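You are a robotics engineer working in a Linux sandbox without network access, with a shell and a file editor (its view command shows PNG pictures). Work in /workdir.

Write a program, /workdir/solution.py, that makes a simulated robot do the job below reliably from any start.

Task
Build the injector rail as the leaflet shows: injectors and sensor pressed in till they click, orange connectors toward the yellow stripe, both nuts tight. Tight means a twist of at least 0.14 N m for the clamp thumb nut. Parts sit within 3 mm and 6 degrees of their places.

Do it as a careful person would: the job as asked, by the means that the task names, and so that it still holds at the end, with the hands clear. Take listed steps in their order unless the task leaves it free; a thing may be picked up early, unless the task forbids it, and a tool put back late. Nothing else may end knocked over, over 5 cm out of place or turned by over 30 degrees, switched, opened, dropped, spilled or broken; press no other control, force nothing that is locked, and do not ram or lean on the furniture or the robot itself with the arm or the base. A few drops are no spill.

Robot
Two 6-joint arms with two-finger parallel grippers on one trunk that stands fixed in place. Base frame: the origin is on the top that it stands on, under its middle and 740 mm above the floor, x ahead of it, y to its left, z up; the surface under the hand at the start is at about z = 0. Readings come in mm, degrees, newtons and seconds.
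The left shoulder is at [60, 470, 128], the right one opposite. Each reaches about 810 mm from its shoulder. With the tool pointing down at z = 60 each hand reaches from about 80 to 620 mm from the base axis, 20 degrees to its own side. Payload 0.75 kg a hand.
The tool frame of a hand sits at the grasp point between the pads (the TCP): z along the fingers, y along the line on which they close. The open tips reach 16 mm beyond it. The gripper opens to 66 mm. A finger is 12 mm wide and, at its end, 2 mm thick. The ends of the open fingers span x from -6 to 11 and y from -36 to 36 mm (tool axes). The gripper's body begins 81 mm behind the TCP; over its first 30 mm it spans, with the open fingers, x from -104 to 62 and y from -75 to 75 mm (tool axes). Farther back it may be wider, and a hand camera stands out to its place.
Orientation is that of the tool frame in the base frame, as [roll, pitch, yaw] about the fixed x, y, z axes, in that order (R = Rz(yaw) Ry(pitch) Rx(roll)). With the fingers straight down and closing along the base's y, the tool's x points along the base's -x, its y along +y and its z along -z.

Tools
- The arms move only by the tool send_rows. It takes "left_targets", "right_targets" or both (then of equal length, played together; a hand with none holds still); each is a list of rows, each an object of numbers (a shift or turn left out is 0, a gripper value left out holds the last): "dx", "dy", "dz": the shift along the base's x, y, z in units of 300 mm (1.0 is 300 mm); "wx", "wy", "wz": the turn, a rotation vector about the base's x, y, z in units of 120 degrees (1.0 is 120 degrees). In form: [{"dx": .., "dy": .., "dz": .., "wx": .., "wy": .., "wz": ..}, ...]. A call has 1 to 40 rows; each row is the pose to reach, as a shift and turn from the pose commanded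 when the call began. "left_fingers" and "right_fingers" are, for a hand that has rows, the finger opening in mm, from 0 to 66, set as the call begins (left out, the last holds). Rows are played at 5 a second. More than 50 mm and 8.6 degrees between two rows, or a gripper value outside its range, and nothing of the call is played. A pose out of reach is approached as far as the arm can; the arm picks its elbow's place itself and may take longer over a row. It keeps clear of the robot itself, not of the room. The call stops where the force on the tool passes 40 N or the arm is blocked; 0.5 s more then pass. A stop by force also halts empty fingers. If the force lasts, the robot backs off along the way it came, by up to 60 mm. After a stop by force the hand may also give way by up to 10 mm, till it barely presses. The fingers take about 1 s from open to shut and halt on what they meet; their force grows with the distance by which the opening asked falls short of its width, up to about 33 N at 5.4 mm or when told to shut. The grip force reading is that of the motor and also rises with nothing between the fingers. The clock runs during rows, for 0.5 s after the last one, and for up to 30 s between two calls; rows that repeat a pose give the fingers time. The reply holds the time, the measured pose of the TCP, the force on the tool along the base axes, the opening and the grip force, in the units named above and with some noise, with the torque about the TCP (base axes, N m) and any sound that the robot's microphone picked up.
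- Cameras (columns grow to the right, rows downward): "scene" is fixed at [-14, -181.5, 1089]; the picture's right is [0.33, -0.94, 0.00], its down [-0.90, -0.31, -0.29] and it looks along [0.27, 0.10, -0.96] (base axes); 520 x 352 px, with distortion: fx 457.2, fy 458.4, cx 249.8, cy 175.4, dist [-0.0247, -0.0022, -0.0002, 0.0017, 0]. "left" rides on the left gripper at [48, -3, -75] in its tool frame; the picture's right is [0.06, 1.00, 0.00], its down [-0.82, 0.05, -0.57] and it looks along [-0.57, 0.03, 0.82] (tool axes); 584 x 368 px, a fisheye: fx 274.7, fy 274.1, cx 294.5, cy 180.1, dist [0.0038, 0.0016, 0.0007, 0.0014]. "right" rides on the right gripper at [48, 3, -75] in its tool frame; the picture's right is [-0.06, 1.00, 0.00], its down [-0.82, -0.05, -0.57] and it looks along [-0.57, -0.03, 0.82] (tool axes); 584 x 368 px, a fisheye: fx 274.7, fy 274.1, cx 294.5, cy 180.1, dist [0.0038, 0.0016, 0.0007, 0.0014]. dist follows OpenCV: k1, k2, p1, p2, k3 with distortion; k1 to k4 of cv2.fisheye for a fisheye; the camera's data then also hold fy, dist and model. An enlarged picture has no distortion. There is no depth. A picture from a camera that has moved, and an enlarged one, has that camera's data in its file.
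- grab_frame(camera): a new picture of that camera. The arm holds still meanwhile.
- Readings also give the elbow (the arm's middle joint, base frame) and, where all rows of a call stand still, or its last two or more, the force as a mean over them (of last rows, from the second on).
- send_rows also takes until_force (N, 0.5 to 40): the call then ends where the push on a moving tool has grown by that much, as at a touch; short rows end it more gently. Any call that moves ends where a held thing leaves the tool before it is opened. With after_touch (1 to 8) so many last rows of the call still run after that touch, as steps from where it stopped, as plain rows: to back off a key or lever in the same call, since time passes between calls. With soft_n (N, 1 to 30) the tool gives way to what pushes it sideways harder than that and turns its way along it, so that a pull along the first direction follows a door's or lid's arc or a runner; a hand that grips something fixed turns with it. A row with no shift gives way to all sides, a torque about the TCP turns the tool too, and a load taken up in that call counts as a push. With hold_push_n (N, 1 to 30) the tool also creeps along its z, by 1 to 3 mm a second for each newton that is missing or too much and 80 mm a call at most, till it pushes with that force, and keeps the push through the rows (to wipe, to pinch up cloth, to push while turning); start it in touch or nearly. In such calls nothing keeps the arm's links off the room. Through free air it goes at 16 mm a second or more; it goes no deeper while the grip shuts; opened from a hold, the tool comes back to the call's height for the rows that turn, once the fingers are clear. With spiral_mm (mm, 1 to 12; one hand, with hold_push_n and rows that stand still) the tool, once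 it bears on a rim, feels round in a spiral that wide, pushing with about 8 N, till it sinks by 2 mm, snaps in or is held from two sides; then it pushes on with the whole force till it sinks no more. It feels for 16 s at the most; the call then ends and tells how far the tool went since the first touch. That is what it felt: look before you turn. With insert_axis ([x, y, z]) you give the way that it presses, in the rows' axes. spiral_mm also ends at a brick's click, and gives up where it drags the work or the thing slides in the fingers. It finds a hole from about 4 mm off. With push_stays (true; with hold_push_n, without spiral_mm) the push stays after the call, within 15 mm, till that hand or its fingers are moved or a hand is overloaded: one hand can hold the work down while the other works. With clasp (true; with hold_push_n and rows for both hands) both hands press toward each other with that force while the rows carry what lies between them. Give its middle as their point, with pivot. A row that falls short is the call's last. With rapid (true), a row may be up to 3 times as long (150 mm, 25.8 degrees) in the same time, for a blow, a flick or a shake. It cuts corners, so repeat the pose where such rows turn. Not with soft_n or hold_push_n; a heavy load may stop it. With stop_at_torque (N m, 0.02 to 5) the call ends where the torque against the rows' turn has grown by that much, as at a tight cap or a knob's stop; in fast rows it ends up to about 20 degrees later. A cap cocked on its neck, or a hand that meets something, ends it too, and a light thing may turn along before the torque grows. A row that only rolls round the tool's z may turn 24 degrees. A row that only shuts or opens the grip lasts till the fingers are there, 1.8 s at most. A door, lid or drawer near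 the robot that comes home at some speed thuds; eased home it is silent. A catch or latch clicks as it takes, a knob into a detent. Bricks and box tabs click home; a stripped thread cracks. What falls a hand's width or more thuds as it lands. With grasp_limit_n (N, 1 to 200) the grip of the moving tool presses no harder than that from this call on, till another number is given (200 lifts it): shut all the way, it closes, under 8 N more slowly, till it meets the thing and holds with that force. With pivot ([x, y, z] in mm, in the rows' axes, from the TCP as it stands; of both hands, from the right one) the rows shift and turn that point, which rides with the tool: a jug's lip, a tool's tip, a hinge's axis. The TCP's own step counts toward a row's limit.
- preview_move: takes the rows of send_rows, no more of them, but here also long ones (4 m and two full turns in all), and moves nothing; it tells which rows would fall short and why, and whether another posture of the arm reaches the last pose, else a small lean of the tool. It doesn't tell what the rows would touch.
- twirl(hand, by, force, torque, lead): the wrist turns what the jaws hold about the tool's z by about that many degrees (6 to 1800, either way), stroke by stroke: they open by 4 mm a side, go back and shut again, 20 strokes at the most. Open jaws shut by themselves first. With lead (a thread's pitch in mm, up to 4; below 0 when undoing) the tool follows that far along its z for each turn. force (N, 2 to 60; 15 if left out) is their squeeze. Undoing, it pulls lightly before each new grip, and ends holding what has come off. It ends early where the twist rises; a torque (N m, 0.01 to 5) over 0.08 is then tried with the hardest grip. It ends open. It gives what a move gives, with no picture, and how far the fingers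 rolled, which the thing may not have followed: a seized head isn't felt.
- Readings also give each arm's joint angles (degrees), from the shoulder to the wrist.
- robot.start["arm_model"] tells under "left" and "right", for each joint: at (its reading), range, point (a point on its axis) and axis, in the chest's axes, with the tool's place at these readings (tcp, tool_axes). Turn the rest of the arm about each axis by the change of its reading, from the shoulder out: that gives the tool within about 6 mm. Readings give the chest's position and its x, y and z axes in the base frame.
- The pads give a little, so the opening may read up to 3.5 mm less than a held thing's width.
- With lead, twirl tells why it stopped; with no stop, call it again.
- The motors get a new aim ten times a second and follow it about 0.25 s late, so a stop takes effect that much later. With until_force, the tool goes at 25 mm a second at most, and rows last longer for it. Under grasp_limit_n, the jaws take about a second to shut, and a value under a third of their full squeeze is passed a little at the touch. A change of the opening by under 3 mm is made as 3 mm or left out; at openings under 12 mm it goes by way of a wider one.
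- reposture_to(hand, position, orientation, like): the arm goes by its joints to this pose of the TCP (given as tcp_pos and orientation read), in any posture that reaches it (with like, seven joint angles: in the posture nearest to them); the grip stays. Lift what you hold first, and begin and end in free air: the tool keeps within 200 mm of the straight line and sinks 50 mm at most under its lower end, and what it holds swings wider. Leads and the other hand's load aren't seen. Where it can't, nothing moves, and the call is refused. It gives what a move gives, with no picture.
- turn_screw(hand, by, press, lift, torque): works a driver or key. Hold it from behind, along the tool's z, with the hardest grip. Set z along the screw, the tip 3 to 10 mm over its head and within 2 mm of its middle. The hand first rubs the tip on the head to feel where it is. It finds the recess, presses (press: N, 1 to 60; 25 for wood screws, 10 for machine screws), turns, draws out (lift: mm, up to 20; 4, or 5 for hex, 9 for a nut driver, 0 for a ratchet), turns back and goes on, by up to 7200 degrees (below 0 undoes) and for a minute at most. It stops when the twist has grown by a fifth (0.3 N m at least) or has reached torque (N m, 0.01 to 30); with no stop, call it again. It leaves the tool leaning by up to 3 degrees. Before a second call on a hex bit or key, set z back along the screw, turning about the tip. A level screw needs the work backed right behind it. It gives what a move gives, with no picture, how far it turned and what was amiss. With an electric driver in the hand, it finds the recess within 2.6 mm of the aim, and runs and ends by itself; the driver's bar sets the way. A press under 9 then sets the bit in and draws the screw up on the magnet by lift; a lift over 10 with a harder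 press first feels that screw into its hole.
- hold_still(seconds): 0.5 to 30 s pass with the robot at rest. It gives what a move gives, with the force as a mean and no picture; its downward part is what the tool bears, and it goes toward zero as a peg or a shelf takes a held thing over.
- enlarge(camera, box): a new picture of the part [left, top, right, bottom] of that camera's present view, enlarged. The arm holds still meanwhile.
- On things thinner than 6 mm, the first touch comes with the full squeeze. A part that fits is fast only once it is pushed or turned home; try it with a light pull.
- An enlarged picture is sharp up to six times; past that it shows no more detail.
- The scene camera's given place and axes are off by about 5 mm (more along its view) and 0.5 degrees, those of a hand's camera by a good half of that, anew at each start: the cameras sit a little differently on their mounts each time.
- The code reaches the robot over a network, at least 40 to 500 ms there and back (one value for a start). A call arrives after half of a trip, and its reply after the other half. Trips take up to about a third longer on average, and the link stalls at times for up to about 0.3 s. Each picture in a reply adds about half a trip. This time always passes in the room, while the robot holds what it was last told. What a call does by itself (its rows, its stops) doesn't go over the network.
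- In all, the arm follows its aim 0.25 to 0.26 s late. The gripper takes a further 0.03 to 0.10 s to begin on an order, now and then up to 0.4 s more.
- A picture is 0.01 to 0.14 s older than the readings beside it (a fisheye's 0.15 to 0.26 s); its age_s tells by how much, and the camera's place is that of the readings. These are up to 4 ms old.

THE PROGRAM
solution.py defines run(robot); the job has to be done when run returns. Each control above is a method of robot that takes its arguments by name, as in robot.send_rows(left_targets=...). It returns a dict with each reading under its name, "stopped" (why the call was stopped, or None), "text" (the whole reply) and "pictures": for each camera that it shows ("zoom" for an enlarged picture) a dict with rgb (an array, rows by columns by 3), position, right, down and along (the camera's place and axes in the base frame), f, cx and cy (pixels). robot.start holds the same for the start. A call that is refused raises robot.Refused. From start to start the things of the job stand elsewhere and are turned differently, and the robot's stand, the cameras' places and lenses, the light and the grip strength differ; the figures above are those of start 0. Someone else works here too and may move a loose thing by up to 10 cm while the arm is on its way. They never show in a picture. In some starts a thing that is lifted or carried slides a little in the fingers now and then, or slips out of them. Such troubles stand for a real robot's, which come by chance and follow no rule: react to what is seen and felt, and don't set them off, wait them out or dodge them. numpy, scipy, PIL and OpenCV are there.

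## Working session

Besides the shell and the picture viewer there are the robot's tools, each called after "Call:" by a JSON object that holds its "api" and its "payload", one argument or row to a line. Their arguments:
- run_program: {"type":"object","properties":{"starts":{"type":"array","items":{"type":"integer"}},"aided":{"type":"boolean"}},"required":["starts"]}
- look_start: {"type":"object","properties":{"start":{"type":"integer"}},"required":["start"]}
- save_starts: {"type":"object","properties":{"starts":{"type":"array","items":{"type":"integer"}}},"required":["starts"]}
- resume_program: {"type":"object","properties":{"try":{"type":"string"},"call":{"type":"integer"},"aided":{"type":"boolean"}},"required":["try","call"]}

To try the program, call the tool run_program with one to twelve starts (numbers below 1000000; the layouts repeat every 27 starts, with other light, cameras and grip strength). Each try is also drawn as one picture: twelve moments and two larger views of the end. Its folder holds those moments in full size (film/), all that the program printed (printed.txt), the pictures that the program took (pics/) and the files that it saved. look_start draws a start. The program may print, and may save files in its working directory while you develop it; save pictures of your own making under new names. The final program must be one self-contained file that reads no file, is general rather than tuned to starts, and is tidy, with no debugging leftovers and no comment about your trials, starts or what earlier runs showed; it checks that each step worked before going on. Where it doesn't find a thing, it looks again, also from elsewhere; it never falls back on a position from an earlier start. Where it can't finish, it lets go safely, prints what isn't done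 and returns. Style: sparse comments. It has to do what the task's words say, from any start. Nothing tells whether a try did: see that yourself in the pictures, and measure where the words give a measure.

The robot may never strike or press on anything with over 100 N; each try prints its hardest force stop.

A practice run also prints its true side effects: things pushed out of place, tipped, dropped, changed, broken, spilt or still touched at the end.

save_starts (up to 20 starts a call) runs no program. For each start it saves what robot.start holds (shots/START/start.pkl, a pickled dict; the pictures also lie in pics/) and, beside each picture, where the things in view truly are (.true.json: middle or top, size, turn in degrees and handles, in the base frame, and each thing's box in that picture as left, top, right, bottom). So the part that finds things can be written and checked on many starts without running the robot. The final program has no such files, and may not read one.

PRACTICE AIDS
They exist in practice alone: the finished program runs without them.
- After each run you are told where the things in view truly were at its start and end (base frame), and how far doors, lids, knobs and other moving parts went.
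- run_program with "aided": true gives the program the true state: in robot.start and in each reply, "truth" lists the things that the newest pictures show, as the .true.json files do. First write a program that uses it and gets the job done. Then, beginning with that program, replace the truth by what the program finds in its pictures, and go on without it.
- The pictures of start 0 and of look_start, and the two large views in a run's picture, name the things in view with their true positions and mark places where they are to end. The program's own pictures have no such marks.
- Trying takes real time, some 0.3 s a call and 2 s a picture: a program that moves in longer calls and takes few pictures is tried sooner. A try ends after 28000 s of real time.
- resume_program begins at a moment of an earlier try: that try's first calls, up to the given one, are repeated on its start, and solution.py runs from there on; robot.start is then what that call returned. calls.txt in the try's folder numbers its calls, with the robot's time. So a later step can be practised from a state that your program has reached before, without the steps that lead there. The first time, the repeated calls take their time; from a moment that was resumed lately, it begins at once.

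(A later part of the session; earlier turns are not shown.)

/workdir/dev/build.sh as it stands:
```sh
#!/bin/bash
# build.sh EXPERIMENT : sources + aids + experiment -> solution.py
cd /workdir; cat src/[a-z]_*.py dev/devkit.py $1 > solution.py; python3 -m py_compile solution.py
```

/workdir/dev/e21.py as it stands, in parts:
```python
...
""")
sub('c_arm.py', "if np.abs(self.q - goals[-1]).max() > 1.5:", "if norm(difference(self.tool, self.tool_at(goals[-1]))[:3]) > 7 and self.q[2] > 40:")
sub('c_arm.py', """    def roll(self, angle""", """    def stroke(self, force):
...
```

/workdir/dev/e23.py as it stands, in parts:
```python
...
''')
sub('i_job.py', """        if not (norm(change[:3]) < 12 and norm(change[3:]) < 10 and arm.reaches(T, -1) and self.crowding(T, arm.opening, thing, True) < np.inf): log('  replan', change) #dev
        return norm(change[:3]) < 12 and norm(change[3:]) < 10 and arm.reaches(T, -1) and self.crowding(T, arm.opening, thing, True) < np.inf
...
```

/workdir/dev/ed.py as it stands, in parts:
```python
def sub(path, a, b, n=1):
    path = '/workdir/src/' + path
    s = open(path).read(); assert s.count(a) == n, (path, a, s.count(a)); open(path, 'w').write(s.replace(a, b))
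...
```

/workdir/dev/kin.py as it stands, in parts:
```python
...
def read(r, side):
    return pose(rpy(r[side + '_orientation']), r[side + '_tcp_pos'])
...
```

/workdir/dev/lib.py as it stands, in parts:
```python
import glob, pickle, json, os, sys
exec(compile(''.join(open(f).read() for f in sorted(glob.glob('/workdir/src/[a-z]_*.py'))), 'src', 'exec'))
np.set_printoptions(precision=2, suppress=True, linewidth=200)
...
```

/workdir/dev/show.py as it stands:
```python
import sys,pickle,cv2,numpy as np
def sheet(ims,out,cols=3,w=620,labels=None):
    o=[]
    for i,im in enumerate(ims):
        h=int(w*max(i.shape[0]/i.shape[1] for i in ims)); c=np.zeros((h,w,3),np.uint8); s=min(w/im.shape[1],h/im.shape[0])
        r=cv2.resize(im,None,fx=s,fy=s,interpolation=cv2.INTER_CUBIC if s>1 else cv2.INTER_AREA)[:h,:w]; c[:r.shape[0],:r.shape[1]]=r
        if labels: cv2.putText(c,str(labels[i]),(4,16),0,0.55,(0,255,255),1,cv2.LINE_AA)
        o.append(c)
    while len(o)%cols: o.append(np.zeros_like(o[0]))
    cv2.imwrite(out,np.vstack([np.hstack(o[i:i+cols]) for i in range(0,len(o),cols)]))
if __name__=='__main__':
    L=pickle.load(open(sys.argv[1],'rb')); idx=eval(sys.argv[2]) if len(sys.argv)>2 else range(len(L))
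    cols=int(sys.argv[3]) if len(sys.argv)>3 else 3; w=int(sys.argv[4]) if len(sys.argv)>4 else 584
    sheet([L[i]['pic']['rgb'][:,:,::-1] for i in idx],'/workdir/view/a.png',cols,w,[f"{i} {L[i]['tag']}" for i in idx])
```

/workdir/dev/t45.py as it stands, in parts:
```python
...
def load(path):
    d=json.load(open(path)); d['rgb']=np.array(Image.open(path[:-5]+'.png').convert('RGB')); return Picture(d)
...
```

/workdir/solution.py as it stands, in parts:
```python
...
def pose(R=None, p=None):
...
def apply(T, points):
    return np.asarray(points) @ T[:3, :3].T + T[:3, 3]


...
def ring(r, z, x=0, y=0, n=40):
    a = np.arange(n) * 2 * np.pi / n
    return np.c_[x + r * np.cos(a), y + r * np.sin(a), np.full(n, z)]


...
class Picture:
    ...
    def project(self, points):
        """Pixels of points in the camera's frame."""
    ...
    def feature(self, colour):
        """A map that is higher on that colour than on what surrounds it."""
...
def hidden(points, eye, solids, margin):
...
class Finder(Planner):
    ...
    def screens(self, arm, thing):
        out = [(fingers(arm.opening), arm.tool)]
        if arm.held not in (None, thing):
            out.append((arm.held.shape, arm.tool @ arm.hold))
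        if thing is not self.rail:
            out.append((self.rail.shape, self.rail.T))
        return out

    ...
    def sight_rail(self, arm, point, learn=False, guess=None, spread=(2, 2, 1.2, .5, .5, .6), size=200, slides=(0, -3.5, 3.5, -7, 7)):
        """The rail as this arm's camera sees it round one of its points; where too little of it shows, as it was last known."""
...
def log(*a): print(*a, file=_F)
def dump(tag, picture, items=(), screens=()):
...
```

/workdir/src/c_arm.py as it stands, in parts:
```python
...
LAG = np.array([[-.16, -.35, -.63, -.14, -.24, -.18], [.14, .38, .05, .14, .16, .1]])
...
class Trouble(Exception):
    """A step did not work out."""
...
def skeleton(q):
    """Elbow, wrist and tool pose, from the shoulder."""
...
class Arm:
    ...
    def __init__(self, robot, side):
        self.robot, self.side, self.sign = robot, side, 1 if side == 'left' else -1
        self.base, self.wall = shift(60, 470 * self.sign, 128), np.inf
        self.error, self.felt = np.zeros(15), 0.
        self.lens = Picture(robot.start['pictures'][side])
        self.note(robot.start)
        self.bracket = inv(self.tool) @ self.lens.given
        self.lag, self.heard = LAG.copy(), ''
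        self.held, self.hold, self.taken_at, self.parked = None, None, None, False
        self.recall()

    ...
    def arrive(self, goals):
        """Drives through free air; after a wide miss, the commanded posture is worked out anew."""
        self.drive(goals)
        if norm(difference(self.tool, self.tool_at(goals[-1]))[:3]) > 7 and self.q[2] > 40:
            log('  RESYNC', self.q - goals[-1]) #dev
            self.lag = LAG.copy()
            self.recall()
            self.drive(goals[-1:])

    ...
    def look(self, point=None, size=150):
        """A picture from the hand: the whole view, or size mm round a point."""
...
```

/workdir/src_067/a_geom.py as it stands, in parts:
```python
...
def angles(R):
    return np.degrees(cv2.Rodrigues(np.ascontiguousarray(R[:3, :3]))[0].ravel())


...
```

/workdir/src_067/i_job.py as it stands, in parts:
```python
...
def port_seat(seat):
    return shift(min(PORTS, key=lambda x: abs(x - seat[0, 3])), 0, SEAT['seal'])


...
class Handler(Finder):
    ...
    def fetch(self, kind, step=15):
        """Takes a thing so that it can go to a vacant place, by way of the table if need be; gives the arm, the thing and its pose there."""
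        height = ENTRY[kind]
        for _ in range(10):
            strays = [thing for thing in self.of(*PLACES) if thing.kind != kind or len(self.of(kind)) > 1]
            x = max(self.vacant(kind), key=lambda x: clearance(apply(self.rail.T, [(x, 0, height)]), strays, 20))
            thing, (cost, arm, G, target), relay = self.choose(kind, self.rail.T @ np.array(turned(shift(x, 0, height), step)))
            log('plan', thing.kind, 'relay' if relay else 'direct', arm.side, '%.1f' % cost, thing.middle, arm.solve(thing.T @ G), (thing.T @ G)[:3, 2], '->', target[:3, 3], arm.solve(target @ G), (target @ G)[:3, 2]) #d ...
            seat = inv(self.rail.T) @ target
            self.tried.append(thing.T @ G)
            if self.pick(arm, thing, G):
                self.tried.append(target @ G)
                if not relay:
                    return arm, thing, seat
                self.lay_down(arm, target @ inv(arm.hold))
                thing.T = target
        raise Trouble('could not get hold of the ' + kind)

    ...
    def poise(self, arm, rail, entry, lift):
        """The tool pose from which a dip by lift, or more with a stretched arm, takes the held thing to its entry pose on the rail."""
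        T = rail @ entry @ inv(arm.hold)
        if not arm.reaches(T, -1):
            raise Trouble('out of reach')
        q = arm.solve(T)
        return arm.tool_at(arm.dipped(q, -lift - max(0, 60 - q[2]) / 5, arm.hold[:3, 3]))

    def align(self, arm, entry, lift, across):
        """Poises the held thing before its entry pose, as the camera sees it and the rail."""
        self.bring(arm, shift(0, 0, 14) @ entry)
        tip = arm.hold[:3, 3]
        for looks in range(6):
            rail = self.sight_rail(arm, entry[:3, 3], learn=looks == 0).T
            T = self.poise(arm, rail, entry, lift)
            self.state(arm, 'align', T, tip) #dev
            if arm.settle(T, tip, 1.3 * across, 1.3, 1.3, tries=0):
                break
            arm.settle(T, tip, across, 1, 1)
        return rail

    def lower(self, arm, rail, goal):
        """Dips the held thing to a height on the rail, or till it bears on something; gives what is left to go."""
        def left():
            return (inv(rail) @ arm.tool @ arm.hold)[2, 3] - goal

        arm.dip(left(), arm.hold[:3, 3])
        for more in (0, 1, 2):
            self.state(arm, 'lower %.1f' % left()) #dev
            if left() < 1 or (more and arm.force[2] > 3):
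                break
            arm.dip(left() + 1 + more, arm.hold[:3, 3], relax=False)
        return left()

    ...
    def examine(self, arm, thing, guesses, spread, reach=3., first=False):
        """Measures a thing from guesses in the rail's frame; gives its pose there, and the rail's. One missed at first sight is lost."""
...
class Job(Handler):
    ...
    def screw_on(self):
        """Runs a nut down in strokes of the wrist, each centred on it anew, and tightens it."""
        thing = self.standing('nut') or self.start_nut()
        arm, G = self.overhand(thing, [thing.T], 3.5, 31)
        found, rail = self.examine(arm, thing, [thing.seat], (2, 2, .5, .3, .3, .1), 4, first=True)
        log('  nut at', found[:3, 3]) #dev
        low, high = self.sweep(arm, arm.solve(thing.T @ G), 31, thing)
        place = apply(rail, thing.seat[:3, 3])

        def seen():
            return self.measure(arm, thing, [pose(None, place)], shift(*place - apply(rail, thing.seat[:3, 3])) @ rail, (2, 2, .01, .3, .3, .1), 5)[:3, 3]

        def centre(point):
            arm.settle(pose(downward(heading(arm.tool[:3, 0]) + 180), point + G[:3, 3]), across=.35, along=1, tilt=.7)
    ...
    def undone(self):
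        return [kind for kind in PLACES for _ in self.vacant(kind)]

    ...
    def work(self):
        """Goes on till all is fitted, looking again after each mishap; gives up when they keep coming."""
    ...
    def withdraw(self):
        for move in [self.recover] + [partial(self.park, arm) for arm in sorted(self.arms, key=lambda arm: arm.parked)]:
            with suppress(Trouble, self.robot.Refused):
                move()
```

Call:
{"api": "resume_program", "payload": {
  "try": "067_start67",
  "call": 636,
  "aided": true
}}

```text
start 67: the program ran to its end; ended at 2142 s after 409 calls; force stops 0; side effects: none; picture: runs/070_start67/film.png
truly, at the start (base frame, mm): injector rail body middle [245.0, -86.0, 45.0], turned 179.0 degrees; injector seal middle [161.0, 269.0, 6.0], turned -63.0 degrees; injector seal middle [244.0, 312.0, 6.0], turned 157.0 degrees; injector seal middle [73.0, 37.0, 6.0], turned 2.0 degrees; injector seal middle [377.0, 11.0, 6.0], turned 147.0 degrees; clamp bar middle [229.0, -446.0, 4.0], turned 128.0 degrees; gas injector middle [255.0, 141.0, 10.0], turned -127.0 degrees; gas injector middle [42.0, 141.0, 10.0], turned 0.0 degrees; gas injector middle [184.0, 33.0, 10.0], turned -32.0 degrees; gas injector middle [274.0, 450.0, 10.0], turned -100.0 degrees; clamp thumb nut middle [142.0, -211.0, 8.0], turned -89.0 degrees; clamp thumb nut middle [179.0, -284.0, 8.0], turned 6.0 degrees; pressure sensor middle [320.0, -210.0, 11.0], turned -11.0 degrees; injector block middle [315.0, 250.0, 16.0], turned -90.0 degrees; leaflet middle [550.0, 9.0, 133.0], turned -93.0 degrees; sensor block middle [360.0, -360.0, 10.0], turned -90.0 degrees
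truly, at the end (base frame, mm): injector rail body middle [244.0, -91.0, 45.0], turned 179.0 degrees; injector seal middle [237.0, -91.0, 35.0], turned 110.0 degrees; injector seal middle [197.0, -90.0, 35.0], turned -114.0 degrees; injector seal middle [317.0, -93.0, 35.0], turned 162.0 degrees; injector seal middle [277.0, -92.0, 35.0], turned 86.0 degrees; clamp bar middle [256.0, -92.0, 78.0], turned -1.0 degrees; gas injector middle [277.0, -85.0, 53.0], turned 179.0 degrees; gas injector middle [237.0, -84.0, 53.0], turned 178.0 degrees; gas injector middle [317.0, -85.0, 53.0], turned 179.0 degrees; gas injector middle [197.0, -83.0, 53.0], turned 179.0 degrees; clamp thumb nut middle [163.0, -89.0, 90.0], turned -179.0 degrees; clamp thumb nut middle [351.0, -93.0, 90.0], turned -24.0 degrees; pressure sensor middle [129.0, -89.0, 43.0], turned -153.0 degrees; sensor block middle [360.0, -360.0, 10.0], turned -90.0 degrees; injector block middle [315.0, 250.0, 16.0], turned -90.0 degrees
```

```bash
cd /workdir/dev; cat > t50.py <<'EOF'
from lib import *
f=sorted(glob.glob('/workdir/runs/*'))[-1]
rec=pickle.load(open(f+'/rec.pkl','rb'))
for side,t,learn,relax,q0,goal,q,aim,r,F,M,lag,doubt,held in rec:
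    A,B=skeleton(aim)[2],skeleton(r)[2]
    if learn!=.4 or '-a' in sys.argv: print(side[0],'%.0f'%t,learn,'%.2f'%doubt,'dp',(B[:3,3]-A[:3,3]).round(1),'dr',angles(A[:3,:3].T@B[:3,:3]).round(2),'miss',(goal-q).round(1),'q',q.round(0),int(held))
EOF
python3 t50.py | head -120; grep -c BLOCKED $(ls -d /workdir/runs/* | tail -1)/out.txt
```

```text
r 1297 0.12 0.00 dp [ 0.4 -0.6  0.4] dr [ 0.33  0.89 -0.35] miss [ 0.8  0.3 -0.7 -1.1 -0.1  1.2] q [ 57.  -8.  87.   8.  80. 151.] 0
r 1312 0.12 0.00 dp [ 1.3  2.5 -2.2] dr [ 0.6   0.44 -0.13] miss [ 0.2 -0.1  0.2 -0.4  0.3  0.2] q [  32.   31.   89.   22.   91. -150.] 0
r 1315 0.12 0.00 dp [-0.7  1.6 -3.4] dr [ 0.47  0.34 -0.45] miss [ 0.   0.1 -0.3 -0.5  0.6  0.7] q [  32.   31.   91.   22.   89. -151.] 0
r 1317 0.12 0.00 dp [ 2.1  0.4 -2.3] dr [ 0.63  0.65 -0.36] miss [ 0.1  0.1 -0.1 -0.4  0.4  0.7] q [  32.   33.   91.   22.   87. -152.] 0
r 1324 0.12 0.00 dp [-0.5  0.1 -3.2] dr [-0.05  0.18 -0.2 ] miss [-0.  -0.   0.1 -0.3  0.1  0.3] q [  32.   33.   91.   22.   88. -152.] 0
r 1332 0.12 0.00 dp [-0.8 -0.6 -3. ] dr [ 0.15  0.25 -0.05] miss [ 0.2  0.2 -0.3 -0.2  0.3  0.2] q [  32.   30.   90.   21.   91. -150.] 1
r 1341 0.12 0.00 dp [ 0.2  0.6 -3.1] dr [ 0.49  0.17 -0.07] miss [ 0.2 -0.1 -0.3  0.7  0.2 -0.8] q [104.   0. 124. -66.  60. -74.] 1
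r 1346 0.12 0.00 dp [ 0.3  1.2 -3.2] dr [ 0.54  0.34 -0.14] miss [ 0.2 -0.4 -0.2  1.1 -0.  -1.2] q [104.   8. 127. -74.  55. -60.] 1
r 1350 0.12 0.00 dp [ 1.   0.5 -3.7] dr [ 0.02  0.34 -0.07] miss [-0.  -0.6  0.2  1.  -0.5 -1.3] q [105.  10. 128. -76.  55. -57.] 1
r 1402 0 0.03 dp [-0.6  0.6  0.7] dr [0.05 0.19 0.01] miss [-0.1 -0.2  0.1  0.2 -0.1 -0.2] q [105.  11. 127. -74.  55. -58.] 1
r 1403 0 0.03 dp [0.4 1.  1.2] dr [0.03 0.02 0.22] miss [ 0.1  0.1  0.2 -0.3  0.1  0.1] q [105.  11. 128. -75.  54. -57.] 1
r 1408 0.12 0.02 dp [ 1.5 -0.3 -0.1] dr [-0.32 -0.18  0.18] miss [ 0.1 -0.   0.3 -0.1  0.1  0.1] q [108.   8. 128. -71.  57. -59.] 0
r 1423 0.12 0.01 dp [0.3 1.4 2.7] dr [-0.26 -0.25  0.14] miss [ 0.  -0.   0.2 -0.1 -0.2 -0.2] q [ 80.  10. 100.  -3.  71.  45.] 0
r 1427 0.12 0.01 dp [ 0.2 -1.  -1.5] dr [0.47 0.42 0.06] miss [ 0.  -0.2  0.4  0.  -0.3 -0.1] q [ 80.  13. 103.  -3.  66.  45.] 0
r 1442 0.12 0.00 dp [ 0.9  0.2 -0.5] dr [ 0.06  0.11 -0.12] miss [ 0.1 -0.2  0.1 -0.1 -0.1  0.3] q [ 80.  11. 100.  -2.  71.  45.] 0
r 1450 0.12 0.00 dp [ 0.3 -0.7 -1.3] dr [ 0.09 -0.15 -0.11] miss [ 0.1  0.1 -0.2 -0.   0.1  0.2] q [ 48.   6.  71.  21.  97. 107.] 0
r 1460 0.12 0.00 dp [ 2.1 -0.7  1. ] dr [-0.34 -0.11  0.21] miss [ 0.5 -0.1  0.1 -0.1 -0.1  0.3] q [  8. -22. 150.  -3.  54.  54.] 0
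r 1462 0.12 0.00 dp [1.3 0.4 1.5] dr [-0.37 -0.02  0.14] miss [ 0.2  0.2  0.1 -0.2 -0.3  0.2] q [  8. -21. 151.  -2.  51.  54.] 0
r 1464 0.12 0.00 dp [1.8 0.7 1.4] dr [-0.4  -0.19 -0.01] miss [-0.   0.2  0.  -0.1 -0.1  0.1] q [  9. -18. 153.  -3.  46.  55.] 0
r 1474 0.12 0.00 dp [-1.7 -0.2 -1. ] dr [0.39 0.52 0.05] miss [ 0.2 -0.3  0.1 -0.2 -0.1  0.3] q [  8. -17. 153.  -2.  46.  54.] 0
r 1479 0.12 0.00 dp [-0.3 -0.6 -0.4] dr [ 0.05  0.14 -0.21] miss [ 0.3 -0.2 -0.1 -0.1  0.1  0.5] q [  8. -22. 151.  -3.  53.  54.] 1
r 1489 0.12 0.00 dp [-0.5  2.3  5.8] dr [0.68 0.4  0.07] miss [-0.1 -0.   0.   0.1 -0.5 -0.3] q [  62.   11.   94.   -3.   76. -123.] 1
r 1492 0.12 0.00 dp [-0.1  0.9  2.1] dr [0.16 0.22 0.01] miss [-0.1 -0.1 -0.   0.1 -0.2 -0.2] q [  62.   11.   96.   -3.   74. -123.] 1
r 1496 0.12 0.00 dp [0.1 1.5 4.4] dr [0.5  0.37 0.12] miss [ 0.  -0.1 -0.1  0.2 -0.3 -0.3] q [  66.   22.   80.   -3.   80. -119.] 1
r 1499 0.12 0.00 dp [-0.8 -1.2 -3. ] dr [-0.69 -0.2  -0.17] miss [-0.1 -0.3  0.1  0.2  0.1 -0. ] q [  64.   17.   89.   -3.   75. -121.] 1
r 1501 0.12 0.00 dp [1.4 0.2 3.2] dr [ 0.29  0.47 -0.08] miss [-0.   0.  -0.2  0.1 -0.1 -0. ] q [  64.   17.   90.   -3.   74. -121.] 1
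r 1509 0 0.00 dp [0.4 1.3 1.7] dr [ 0.28  0.24 -0.11] miss [ 0.  -0.   0.   0.1  0.1  0.1] q [  64.   18.   90.   -3.   74. -121.] 1
r 1511 0 0.00 dp [0.7 1.6 3.2] dr [ 0.32  0.3  -0.03] miss [-0.  -0.1  0.1  0.  -0.2  0. ] q [  64.   19.   90.   -3.   73. -121.] 1
r 1516 0.12 0.00 dp [-0.3  0.2  0.2] dr [-0.17  0.02 -0.13] miss [ 0.  -0.1  0.1  0.2 -0.1 -0. ] q [  64.   17.   85.   -4.   80. -121.] 0
r 1520 0.12 0.00 dp [-0.2 -0.1  2.4] dr [0.19 0.53 0.03] miss [-0.1  0.2 -0.3  0.2  0.1 -0.1] q [  79.   -2.   80.  -24.   90. -129.] 0
r 1529 0.12 0.00 dp [ 0.4 -1.   0.5] dr [-0.11 -0.04 -0.18] miss [ 0.3  0.2  0.   0.  -0.1  0.4] q [  57.  -13.  142.   -3.   52. -102.] 0
r 1532 0.12 0.00 dp [ 1.7 -0.2  1.1] dr [-0.07  0.12  0.03] miss [ 0.2  0.   0.2 -0.  -0.2  0.1] q [  57.  -11.  143.   -3.   50. -101.] 0
r 1534 0.12 0.00 dp [0.4 0.5 0.9] dr [ 0.05  0.25 -0.31] miss [-0.3  0.1  0.   0.1 -0.1 -0.2] q [  58.   -9.  144.   -3.   46. -101.] 0
r 1542 0.12 0.00 dp [-1.   0.1 -0.2] dr [-0.29  0.08 -0.22] miss [-0.4 -0.1  0.1  0.1 -0.1 -0.3] q [  58.   -9.  144.   -3.   46. -101.] 0
r 1552 0.12 0.00 dp [ 0.1  0.2 -0.2] dr [-0.22  0.16 -0.25] miss [-0.2 -0.3  0.   0.  -0.  -0.1] q [  58.  -12.  142.   -3.   52. -101.] 1
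r 1560 0.12 0.00 dp [-1.3  0.3 -0.7] dr [-0.16  0.18 -0.22] miss [-0.1 -0.1 -0.3  0.2  0.2 -0. ] q [  53.   27.   71.   -3.   84. -112.] 1
r 1563 0.12 0.00 dp [-0.6 -0.2 -0.1] dr [-0.14  0.02 -0.1 ] miss [ 0.  -0.1 -0.2 -0.   0.   0.1] q [  53.   27.   72.   -3.   83. -113.] 1
r 1567 0.12 0.00 dp [-1.3 -0.2  0.6] dr [-0.19  0.14 -0.19] miss [-0.1 -0.1 -0.1  0.1  0.   0.1] q [  53.   27.   74.   -3.   81. -112.] 1
r 1586 0 0.00 dp [1.5 2.3 7. ] dr [1.13 0.57 0.01] miss [-0.   0.2 -0.1 -0.  -0.   0.1] q [  53.   28.   74.   -3.   80. -112.] 1
r 1599 0 0.00 dp [-1.3 -1.8 -4. ] dr [ 0.91 -0.04  0.2 ] miss [ 0.  -0.5 -0.1 -0.   0.  -0.2] q [53. 28. 74. -3. 80. 87.] 1
r 1605 0.12 0.00 dp [-0.6 -1.  -1.1] dr [ 0.53  0.12 -0.23] miss [ 0.1 -0.   0.1 -0.2 -0.3  0.3] q [53. 27. 70. -3. 85. 87.] 0
r 1610 0.12 0.00 dp [-0.9 -1.4 -1.2] dr [ 0.43 -0.18 -0.1 ] miss [ 0.   0.1 -0.2 -0.  -0.1  0.2] q [53. 26. 70. -3. 85. 98.] 0
r 1616 0.12 0.00 dp [ 0.5 -1.6 -3.3] dr [0.42 0.83 0.14] miss [-0.  -0.4  0.4 -0.1 -0.4  0. ] q [53. 28. 74. -3. 80. 15.] 0
r 1825 0.12 0.60 dp [-1.5 -1.9 -3.9] dr [-0.32 -0.86 -0.5 ] miss [-0.  -0.2 -0.  -0.1  0.3  0.5] q [  53.   26.   73.   -3.   82. -165.] 0
r 1830 0.12 0.36 dp [ 0.8 -1.5  0.5] dr [-0.09  0.03 -0.43] miss [ 0.1  0.2 -0.3 -0.2  0.1  0.9] q [  68.   10.   61.  -13.   99. -141.] 0
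r 1839 0.12 0.22 dp [-1.5  1.6  0.9] dr [-0.09  0.17 -0.66] miss [-0.6 -0.2  0.4 -0.1 -0.2  0. ] q [  73.   -3.  132.   -3.   53. -103.] 0
r 1842 0.12 0.13 dp [0.2 2.  1.5] dr [ 0.11  0.16 -0.21] miss [-0.1 -0.1  0.3  0.  -0.2  0. ] q [  73.   -2.  133.   -3.   51. -102.] 0
r 1844 0.12 0.08 dp [-0.   0.7 -0.2] dr [-0.18  0.16 -0.58] miss [-0.2 -0.2  0.1 -0.1 -0.   0.2] q [  73.    0.  134.   -3.   47. -103.] 0
r 1851 0.12 0.05 dp [-0.5 -0.2 -1.4] dr [-0.38 -0.03 -0.43] miss [-0.1 -0.3  0.2 -0.1  0.1  0.3] q [  73.    0.  134.   -3.   47. -103.] 0
r 1858 0.12 0.03 dp [-1.6 -0.2 -1.6] dr [-0.46 -0.11 -0.13] miss [-0.2 -0.3  0.1 -0.1 -0.  -0.1] q [  73.   -3.  132.   -3.   53. -102.] 1
r 1866 0.12 0.02 dp [-0.7  1.   2.8] dr [ 0.33 -0.27 -0.49] miss [-0.2 -0.  -0.2 -0.1 -0.2  0.4] q [ 75.  10.  96.  -3.  76. -35.] 1
r 1869 0.12 0.01 dp [-1.   1.8  0.9] dr [ 0.06 -0.09 -0.41] miss [ 0.1 -0.2  0.1 -0.  -0.1  0.3] q [ 75.  11.  97.  -3.  74. -35.] 1
r 1873 0.12 0.01 dp [0.5 1.9 2.3] dr [ 0.34 -0.23 -0.13] miss [-0.1  0.   0.1 -0.1 -0.1  0.1] q [ 75.  10.  99.  -2.  71. -35.] 1
r 1889 0 0.00 dp [0.2 4.7 9.6] dr [ 1.1  -1.34 -0.23] miss [-0.   0.3  0.1  0.  -0.  -0.1] q [ 75.  11.  99.  -3.  71. -35.] 1
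r 1900 0 0.00 dp [-1.4 -0.2 -2.9] dr [ 0.14 -0.5  -0.36] miss [ 0.  -0.6 -0.1 -0.   0.1 -0.1] q [ 75.  11.  99.  -3.  71. 165.] 1
r 1906 0.12 0.00 dp [-0.1 -0.5 -1.8] dr [ 0.02 -0.47 -0.38] miss [ 0.  -0.1  0.1  0.   0.   0.1] q [ 75.  10.  96.  -3.  76. 165.] 0
r 1912 0.12 0.00 dp [-1.3  2.   1.3] dr [-0.16  0.14 -0.59] miss [-0.1 -0.   0.2 -0.1 -0.1  0.2] q [ 75.  10.  95.  -3.  76. 121.] 0
r 1919 0.12 0.00 dp [-0.2  2.5  1.5] dr [-0.11 -0.44 -0.38] miss [-0.  -0.1  0.1 -0.   0.1  0.2] q [75. 11. 98. -3. 71. 15.] 0
r 2127 0.12 0.60 dp [-0.9 -0.4 -1.5] dr [-0.27 -0.4  -0.58] miss [-0.1 -0.3  0.1  0.1  0.1 -0. ] q [  76.   10.   96.   -3.   75. -165.] 0
r 2132 0.12 0.36 dp [ 0.7 -0.   0.6] dr [-0.13  0.03 -0.54] miss [ 0.  -0.1 -0.2 -0.  -0.1  0.3] q [  76.   10.   96.   -3.   76. -165.] 0
r 2140 0.12 0.22 dp [-1.3  1.   0.6] dr [-0.06  0.05 -0.78] miss [-0.1  0.3 -0.3 -0.  -0.3  0.4] q [  1. -28. 111.  -3.  99.  -5.] 0
l 2142 0.12 0.00 dp [ 0.6 -0.7  1.8] dr [-0.18 -0.29 -0.04] miss [ 0.3  0.  -0.   0.   0.2  0.1] q [  0. -28. 111.  -1.  99.  -2.] 0
1
```

```bash
cd /workdir/dev; python3 - <<'EOF'
from ed import *
sub('i_job.py', """            rail = self.sight_rail(arm, entry[:3, 3], learn=looks == 0).T
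            T = self.poise(arm, rail, entry, lift)
""", """            rail = self.sight_rail(arm, entry[:3, 3], learn=looks == 0).T
            if looks == 0 and arm.held.kind == 'injector':
                self.glimpse_seal(arm, rail, entry)
            T = self.poise(arm, rail, entry, lift)
""")
sub('i_job.py', """    def lower(self, arm, rail, goal):
""", """    def glimpse_seal(self, arm, rail, entry):
        \"\"\"Makes sure, as far as it shows past the hand, that the seal is still in the port.\"\"\"
        rim = apply(rail @ port_seat(entry), ring(7.2, 11))
        picture = arm.look(rim.mean(0), 60)
        u = picture.project(apply(inv(picture.pose), rim)).astype(int)
        seen = ((u >= 0) & (u < picture.rgb.shape[1::-1])).all(1)
        for solids, S in self.screens(arm, self.rail) + [([s for s in self.rail.shape if s.points[:, 2].max() > 45], rail)]:
            seen &= ~hidden(apply(inv(S), rim), apply(inv(S), picture.pose[:3, 3]), solids, 1)
        log('   glimpse', seen.sum(), (picture.feature('green')[u[seen, 1], u[seen, 0]] > .2).sum(), dump('glimpse', picture)) #dev
        if seen.sum() > 5 and (picture.feature('green')[u[seen, 1], u[seen, 0]] > .2).mean() < .2:
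            raise Trouble('the seal has left its port')

    def lower(self, arm, rail, goal):
""")
sub('c_arm.py', "self.lag, self.heard = LAG.copy(), ''", "self.lag, self.heard = LAG, ''")
sub('c_arm.py', "            self.lag = LAG.copy()\n", "            self.lag = LAG\n")
EOF
grep -n "self.lag" ../src/*.py
cat > /workdir/src/z_run.txt <<'EOF'
def run(robot):
    job = Job(robot)
    try:
        job.work()
    except (Trouble, np.linalg.LinAlgError, robot.Refused) as trouble:
        print('Gave up, as %s. Not fitted: %s.' % (trouble, ', '.join(job.undone())))
    finally:
        job.withdraw()
EOF
cat > final.py <<'EOF'
import glob, re
text = ''.join(open(f).read() for f in sorted(glob.glob('/workdir/src/[a-z]_*.py')))
text = ''.join(l for l in text.splitlines(True) if not l.rstrip().endswith('#dev'))
text = text.rstrip('\n') + '\n\n\n' + open('/workdir/src/z_run.txt').read()
text = re.sub(r'\n{3,}(?=    )', '\n\n', text)
text = re.sub(r'\n{4,}', '\n\n\n', text)
open('/workdir/solution.py', 'w').write(text)
compile(text, 'solution.py', 'exec'); print(text.count('\n'), 'lines')
EOF
python3 final.py; python3 -m pyflakes ../solution.py 2>&1 | head; grep -n "log(\|dump(\|tr(\|\.reply\|save(\|TIME_CAP" ../solution.py
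```

```text
../src/c_arm.py:66:        self.lag, self.heard = LAG, ''
../src/c_arm.py:154:        low, high = self.lag + SAG * levers(q)
../src/c_arm.py:175:        self.lag = (self.lag + learn * miss * np.array([way < 0, way > 0])).clip(LAG - .9, LAG + .9)
../src/c_arm.py:184:            self.lag = LAG
../src/c_arm.py:208:                self.lag = LAG
1927 lines
python3.13: No module named pyflakes
96:        self.planes = None if str(colour).startswith('lit') else np.unique(ConvexHull(self.points).equations.round(5), axis=0)
178:            r, g, b = np.log(image).transpose(2, 0, 1)
689:        r, g, b = np.log(cv2.GaussianBlur(picture.rgb.astype('f4'), (0, 0), .6) + 8).transpose(2, 0, 1)
```

```bash
cd /workdir/dev; cat > lint.py <<'EOF'
import ast, collections, builtins
src=open('/workdir/solution.py').read(); tree=ast.parse(src)
loads=collections.Counter(); attrs=collections.Counter(); stores=collections.Counter()
for n in ast.walk(tree):
    if isinstance(n,ast.Name) and isinstance(n.ctx,ast.Load): loads[n.id]+=1
    if isinstance(n,ast.Attribute): (attrs if isinstance(n.ctx,ast.Load) else stores)[n.attr]+=1
for n in ast.walk(tree):
    if isinstance(n,(ast.FunctionDef,ast.ClassDef)) and not loads[n.name] and not attrs[n.name] and not n.name.startswith('__'): print('unused def',n.name)
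    if isinstance(n,ast.FunctionDef):
        L={m.id for m in ast.walk(n) if isinstance(m,ast.Name) and isinstance(m.ctx,ast.Load)}
        S={m.id for m in ast.walk(n) if isinstance(m,ast.Name) and isinstance(m.ctx,ast.Store)}|{a.arg for a in n.args.args}
        for s in S-L-{'_','self'}: print('unused local',n.name,s)
for a in stores:
    if not attrs[a]: print('unused attr',a)
top=set()
for n in tree.body:
    for m in ast.walk(n) if isinstance(n,ast.Assign) else []:
        if isinstance(m,ast.Name) and isinstance(m.ctx,ast.Store) and not loads[m.id]: print('unused global',m.id)
bound={n.id for n in ast.walk(tree) if isinstance(n,ast.Name) and isinstance(n.ctx,ast.Store)}|{n.name for n in ast.walk(tree) if isinstance(n,(ast.FunctionDef,ast.ClassDef,ast.ExceptHandler))}|{a.arg for a in ast.walk(tree) if isinstance(a,ast.arg)}|{(a.asname or a.name) for a in ast.walk(tree) if isinstance(a,ast.alias)}|set(dir(builtins))
print('undefined',set(loads)-bound)
print('longest', max(map(len,src.split('\n'))), sum(len(l)>150 for l in src.split('\n')))
EOF
python3 lint.py; grep -n "#" ../solution.py | cut -c1-200
```

```text
unused def run
unused local fetch cost
unused local screw_on found
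undefined set()
longest 164 9
11:# ---------------------------------------------------------------- geometry (mm, degrees)
122:# ---------------------------------------------------------------- the parts, each in its own frame
126:PLACES = {'seal': PORTS, 'injector': PORTS, 'sensor': [SENSOR_PORT], 'bar': [0], 'nut': STUDS}  # in the leaflet's order
150:# ---------------------------------------------------------------- pictures
292:# ---------------------------------------------------------------- the arms
296:# A soft joint's command less its angle, as it turns down and up: by friction alone, and per 100 mm of lever under gravity.
299:STIFFNESS = np.array([2.9, 4.2, 7.2, 1.5, 4.5, .7])  # N m per degree
301:PAD = 3.3  # the middle of the fingertips along the tool's x
302:BITE = (PAD, 0, 12)  # where a held part swivels between the pads
493:            if len(misses) > 4 and min(misses[-4:]) > max(2, .9 * min(misses[:-4])):  # blocked, or hunting
567:# ---------------------------------------------------------------- what stands in the way
611:        self.seat = None  # its pose on the rail, once it has been stood there
642:# ---------------------------------------------------------------- spotting things by their colours
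644:# Redness and yellowness, against the table's, at a colour's paler and deeper end; tolerance; least brightness.
665:# For each kind: where it shows which colour, or does not; the first colour is the one to go by.
781:# ---------------------------------------------------------------- calibration
834:# ---------------------------------------------------------------- moving about
930:# ---------------------------------------------------------------- choosing grasps
932:# For each part: height of the grasp on its axis, how far the fingertips go past it, the opening to come with and to shut to, squeeze.
935:WIDTH = {'seal': 18, 'injector': 9, 'sensor': 21, 'bar': 22, 'nut': 22}  # between the fingers
937:SINK = {'injector': 22, 'sensor': 8}  # how far the hand goes on down once the part has entered its port
1065:        # A seal or nut that cannot be stood up at once is first laid on its side, facing a better way.
1082:# ---------------------------------------------------------------- finding and measuring
1116:        self.fitted = {}  # the parts' seats on the rail, by kind and place
1228:        # The ports repeat, so a fit may be one port off.
1255:            # Little but its ports and ends tells where the rail is lengthwise.
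1282:            # From straight above, a nut looks the same either way up.
1291:            # Size tells depth poorly: what seems sunk into its support is nearer along the line of sight.
1312:                    # The rail's own edges can pass for a good share of a part's.
1353:# ---------------------------------------------------------------- handling the parts
1355:# Heights on the rail: fast in place, standing there loosely, and about to enter.
1380:        self.shaken = 0  # mishaps since the last step that worked
1661:# ---------------------------------------------------------------- the job
1769:            # The bar hides the rail below it, so the rail is sighted from either side.
1842:        # Seen from two sides, the nut shows how far the camera is off the wrist's axis.
```

```bash
cd /workdir/dev; python3 - <<'EOF'
from ed import *
sub('i_job.py', "thing, (cost, arm, G, target), relay = self.choose", "thing, (_, arm, G, target), relay = self.choose")
sub('i_job.py', "arm.side, '%.1f' % cost, thing.middle", "arm.side, '%.1f' % _, thing.middle")
sub('i_job.py', "found, rail = self.examine(arm, thing, [thing.seat], (2, 2, .5, .3, .3, .1), 4, first=True)\n        log('  nut at', found[:3, 3]) #dev", "_, rail = self.examine(arm, thing, [thing.seat], (2, 2, .5, .3, .3, .1), 4, first=True)\n        log('  nut at', _[:3, 3]) #dev")
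EOF
python3 final.py; python3 lint.py; cp -r ../src ../src_071; cp ../solution.py ../src_071/final.py.txt; tail -45 ../solution.py
```

```text
1927 lines
unused def run
undefined set()
longest 164 9
        return [kind for kind in PLACES for _ in self.vacant(kind)]

    def advance(self):
        """Looks the rail over and does the first step of the leaflet that is still open."""
        if not self.surveyed:
            return self.get_bearings()
        arm = self.find_rail()
        self.review(arm)
        kind = self.undone()[0]
        if kind == 'injector':
            if kind in self.last_seen:
                return self.search(kind, self.last_seen.pop(kind))
            self.check_seals(arm)
            while self.vacant('seal'):
                self.put_seal()
        {'seal': self.put_seal, 'bar': self.put_bar, 'nut': self.screw_on}.get(kind, partial(self.press_in, kind))()

    def work(self):
        """Goes on till all is fitted, looking again after each mishap; gives up when they keep coming."""
        mishaps = 0
        while self.undone():
            try:
                if self.shaken:
                    self.recover()
                self.advance()
                self.shaken = 0
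            except (Trouble, np.linalg.LinAlgError, self.robot.Refused) as trouble:
                self.shaken, mishaps = self.shaken + 1, mishaps + 1
                if self.shaken > 10 or mishaps > 50:
                    raise

    def withdraw(self):
        for move in [self.recover] + [partial(self.park, arm) for arm in sorted(self.arms, key=lambda arm: arm.parked)]:
            with suppress(Trouble, self.robot.Refused):
                move()


def run(robot):
    job = Job(robot)
    try:
        job.work()
    except (Trouble, np.linalg.LinAlgError, robot.Refused) as trouble:
        print('Gave up, as %s. Not fitted: %s.' % (trouble, ', '.join(job.undone())))
    finally:
        job.withdraw()
```

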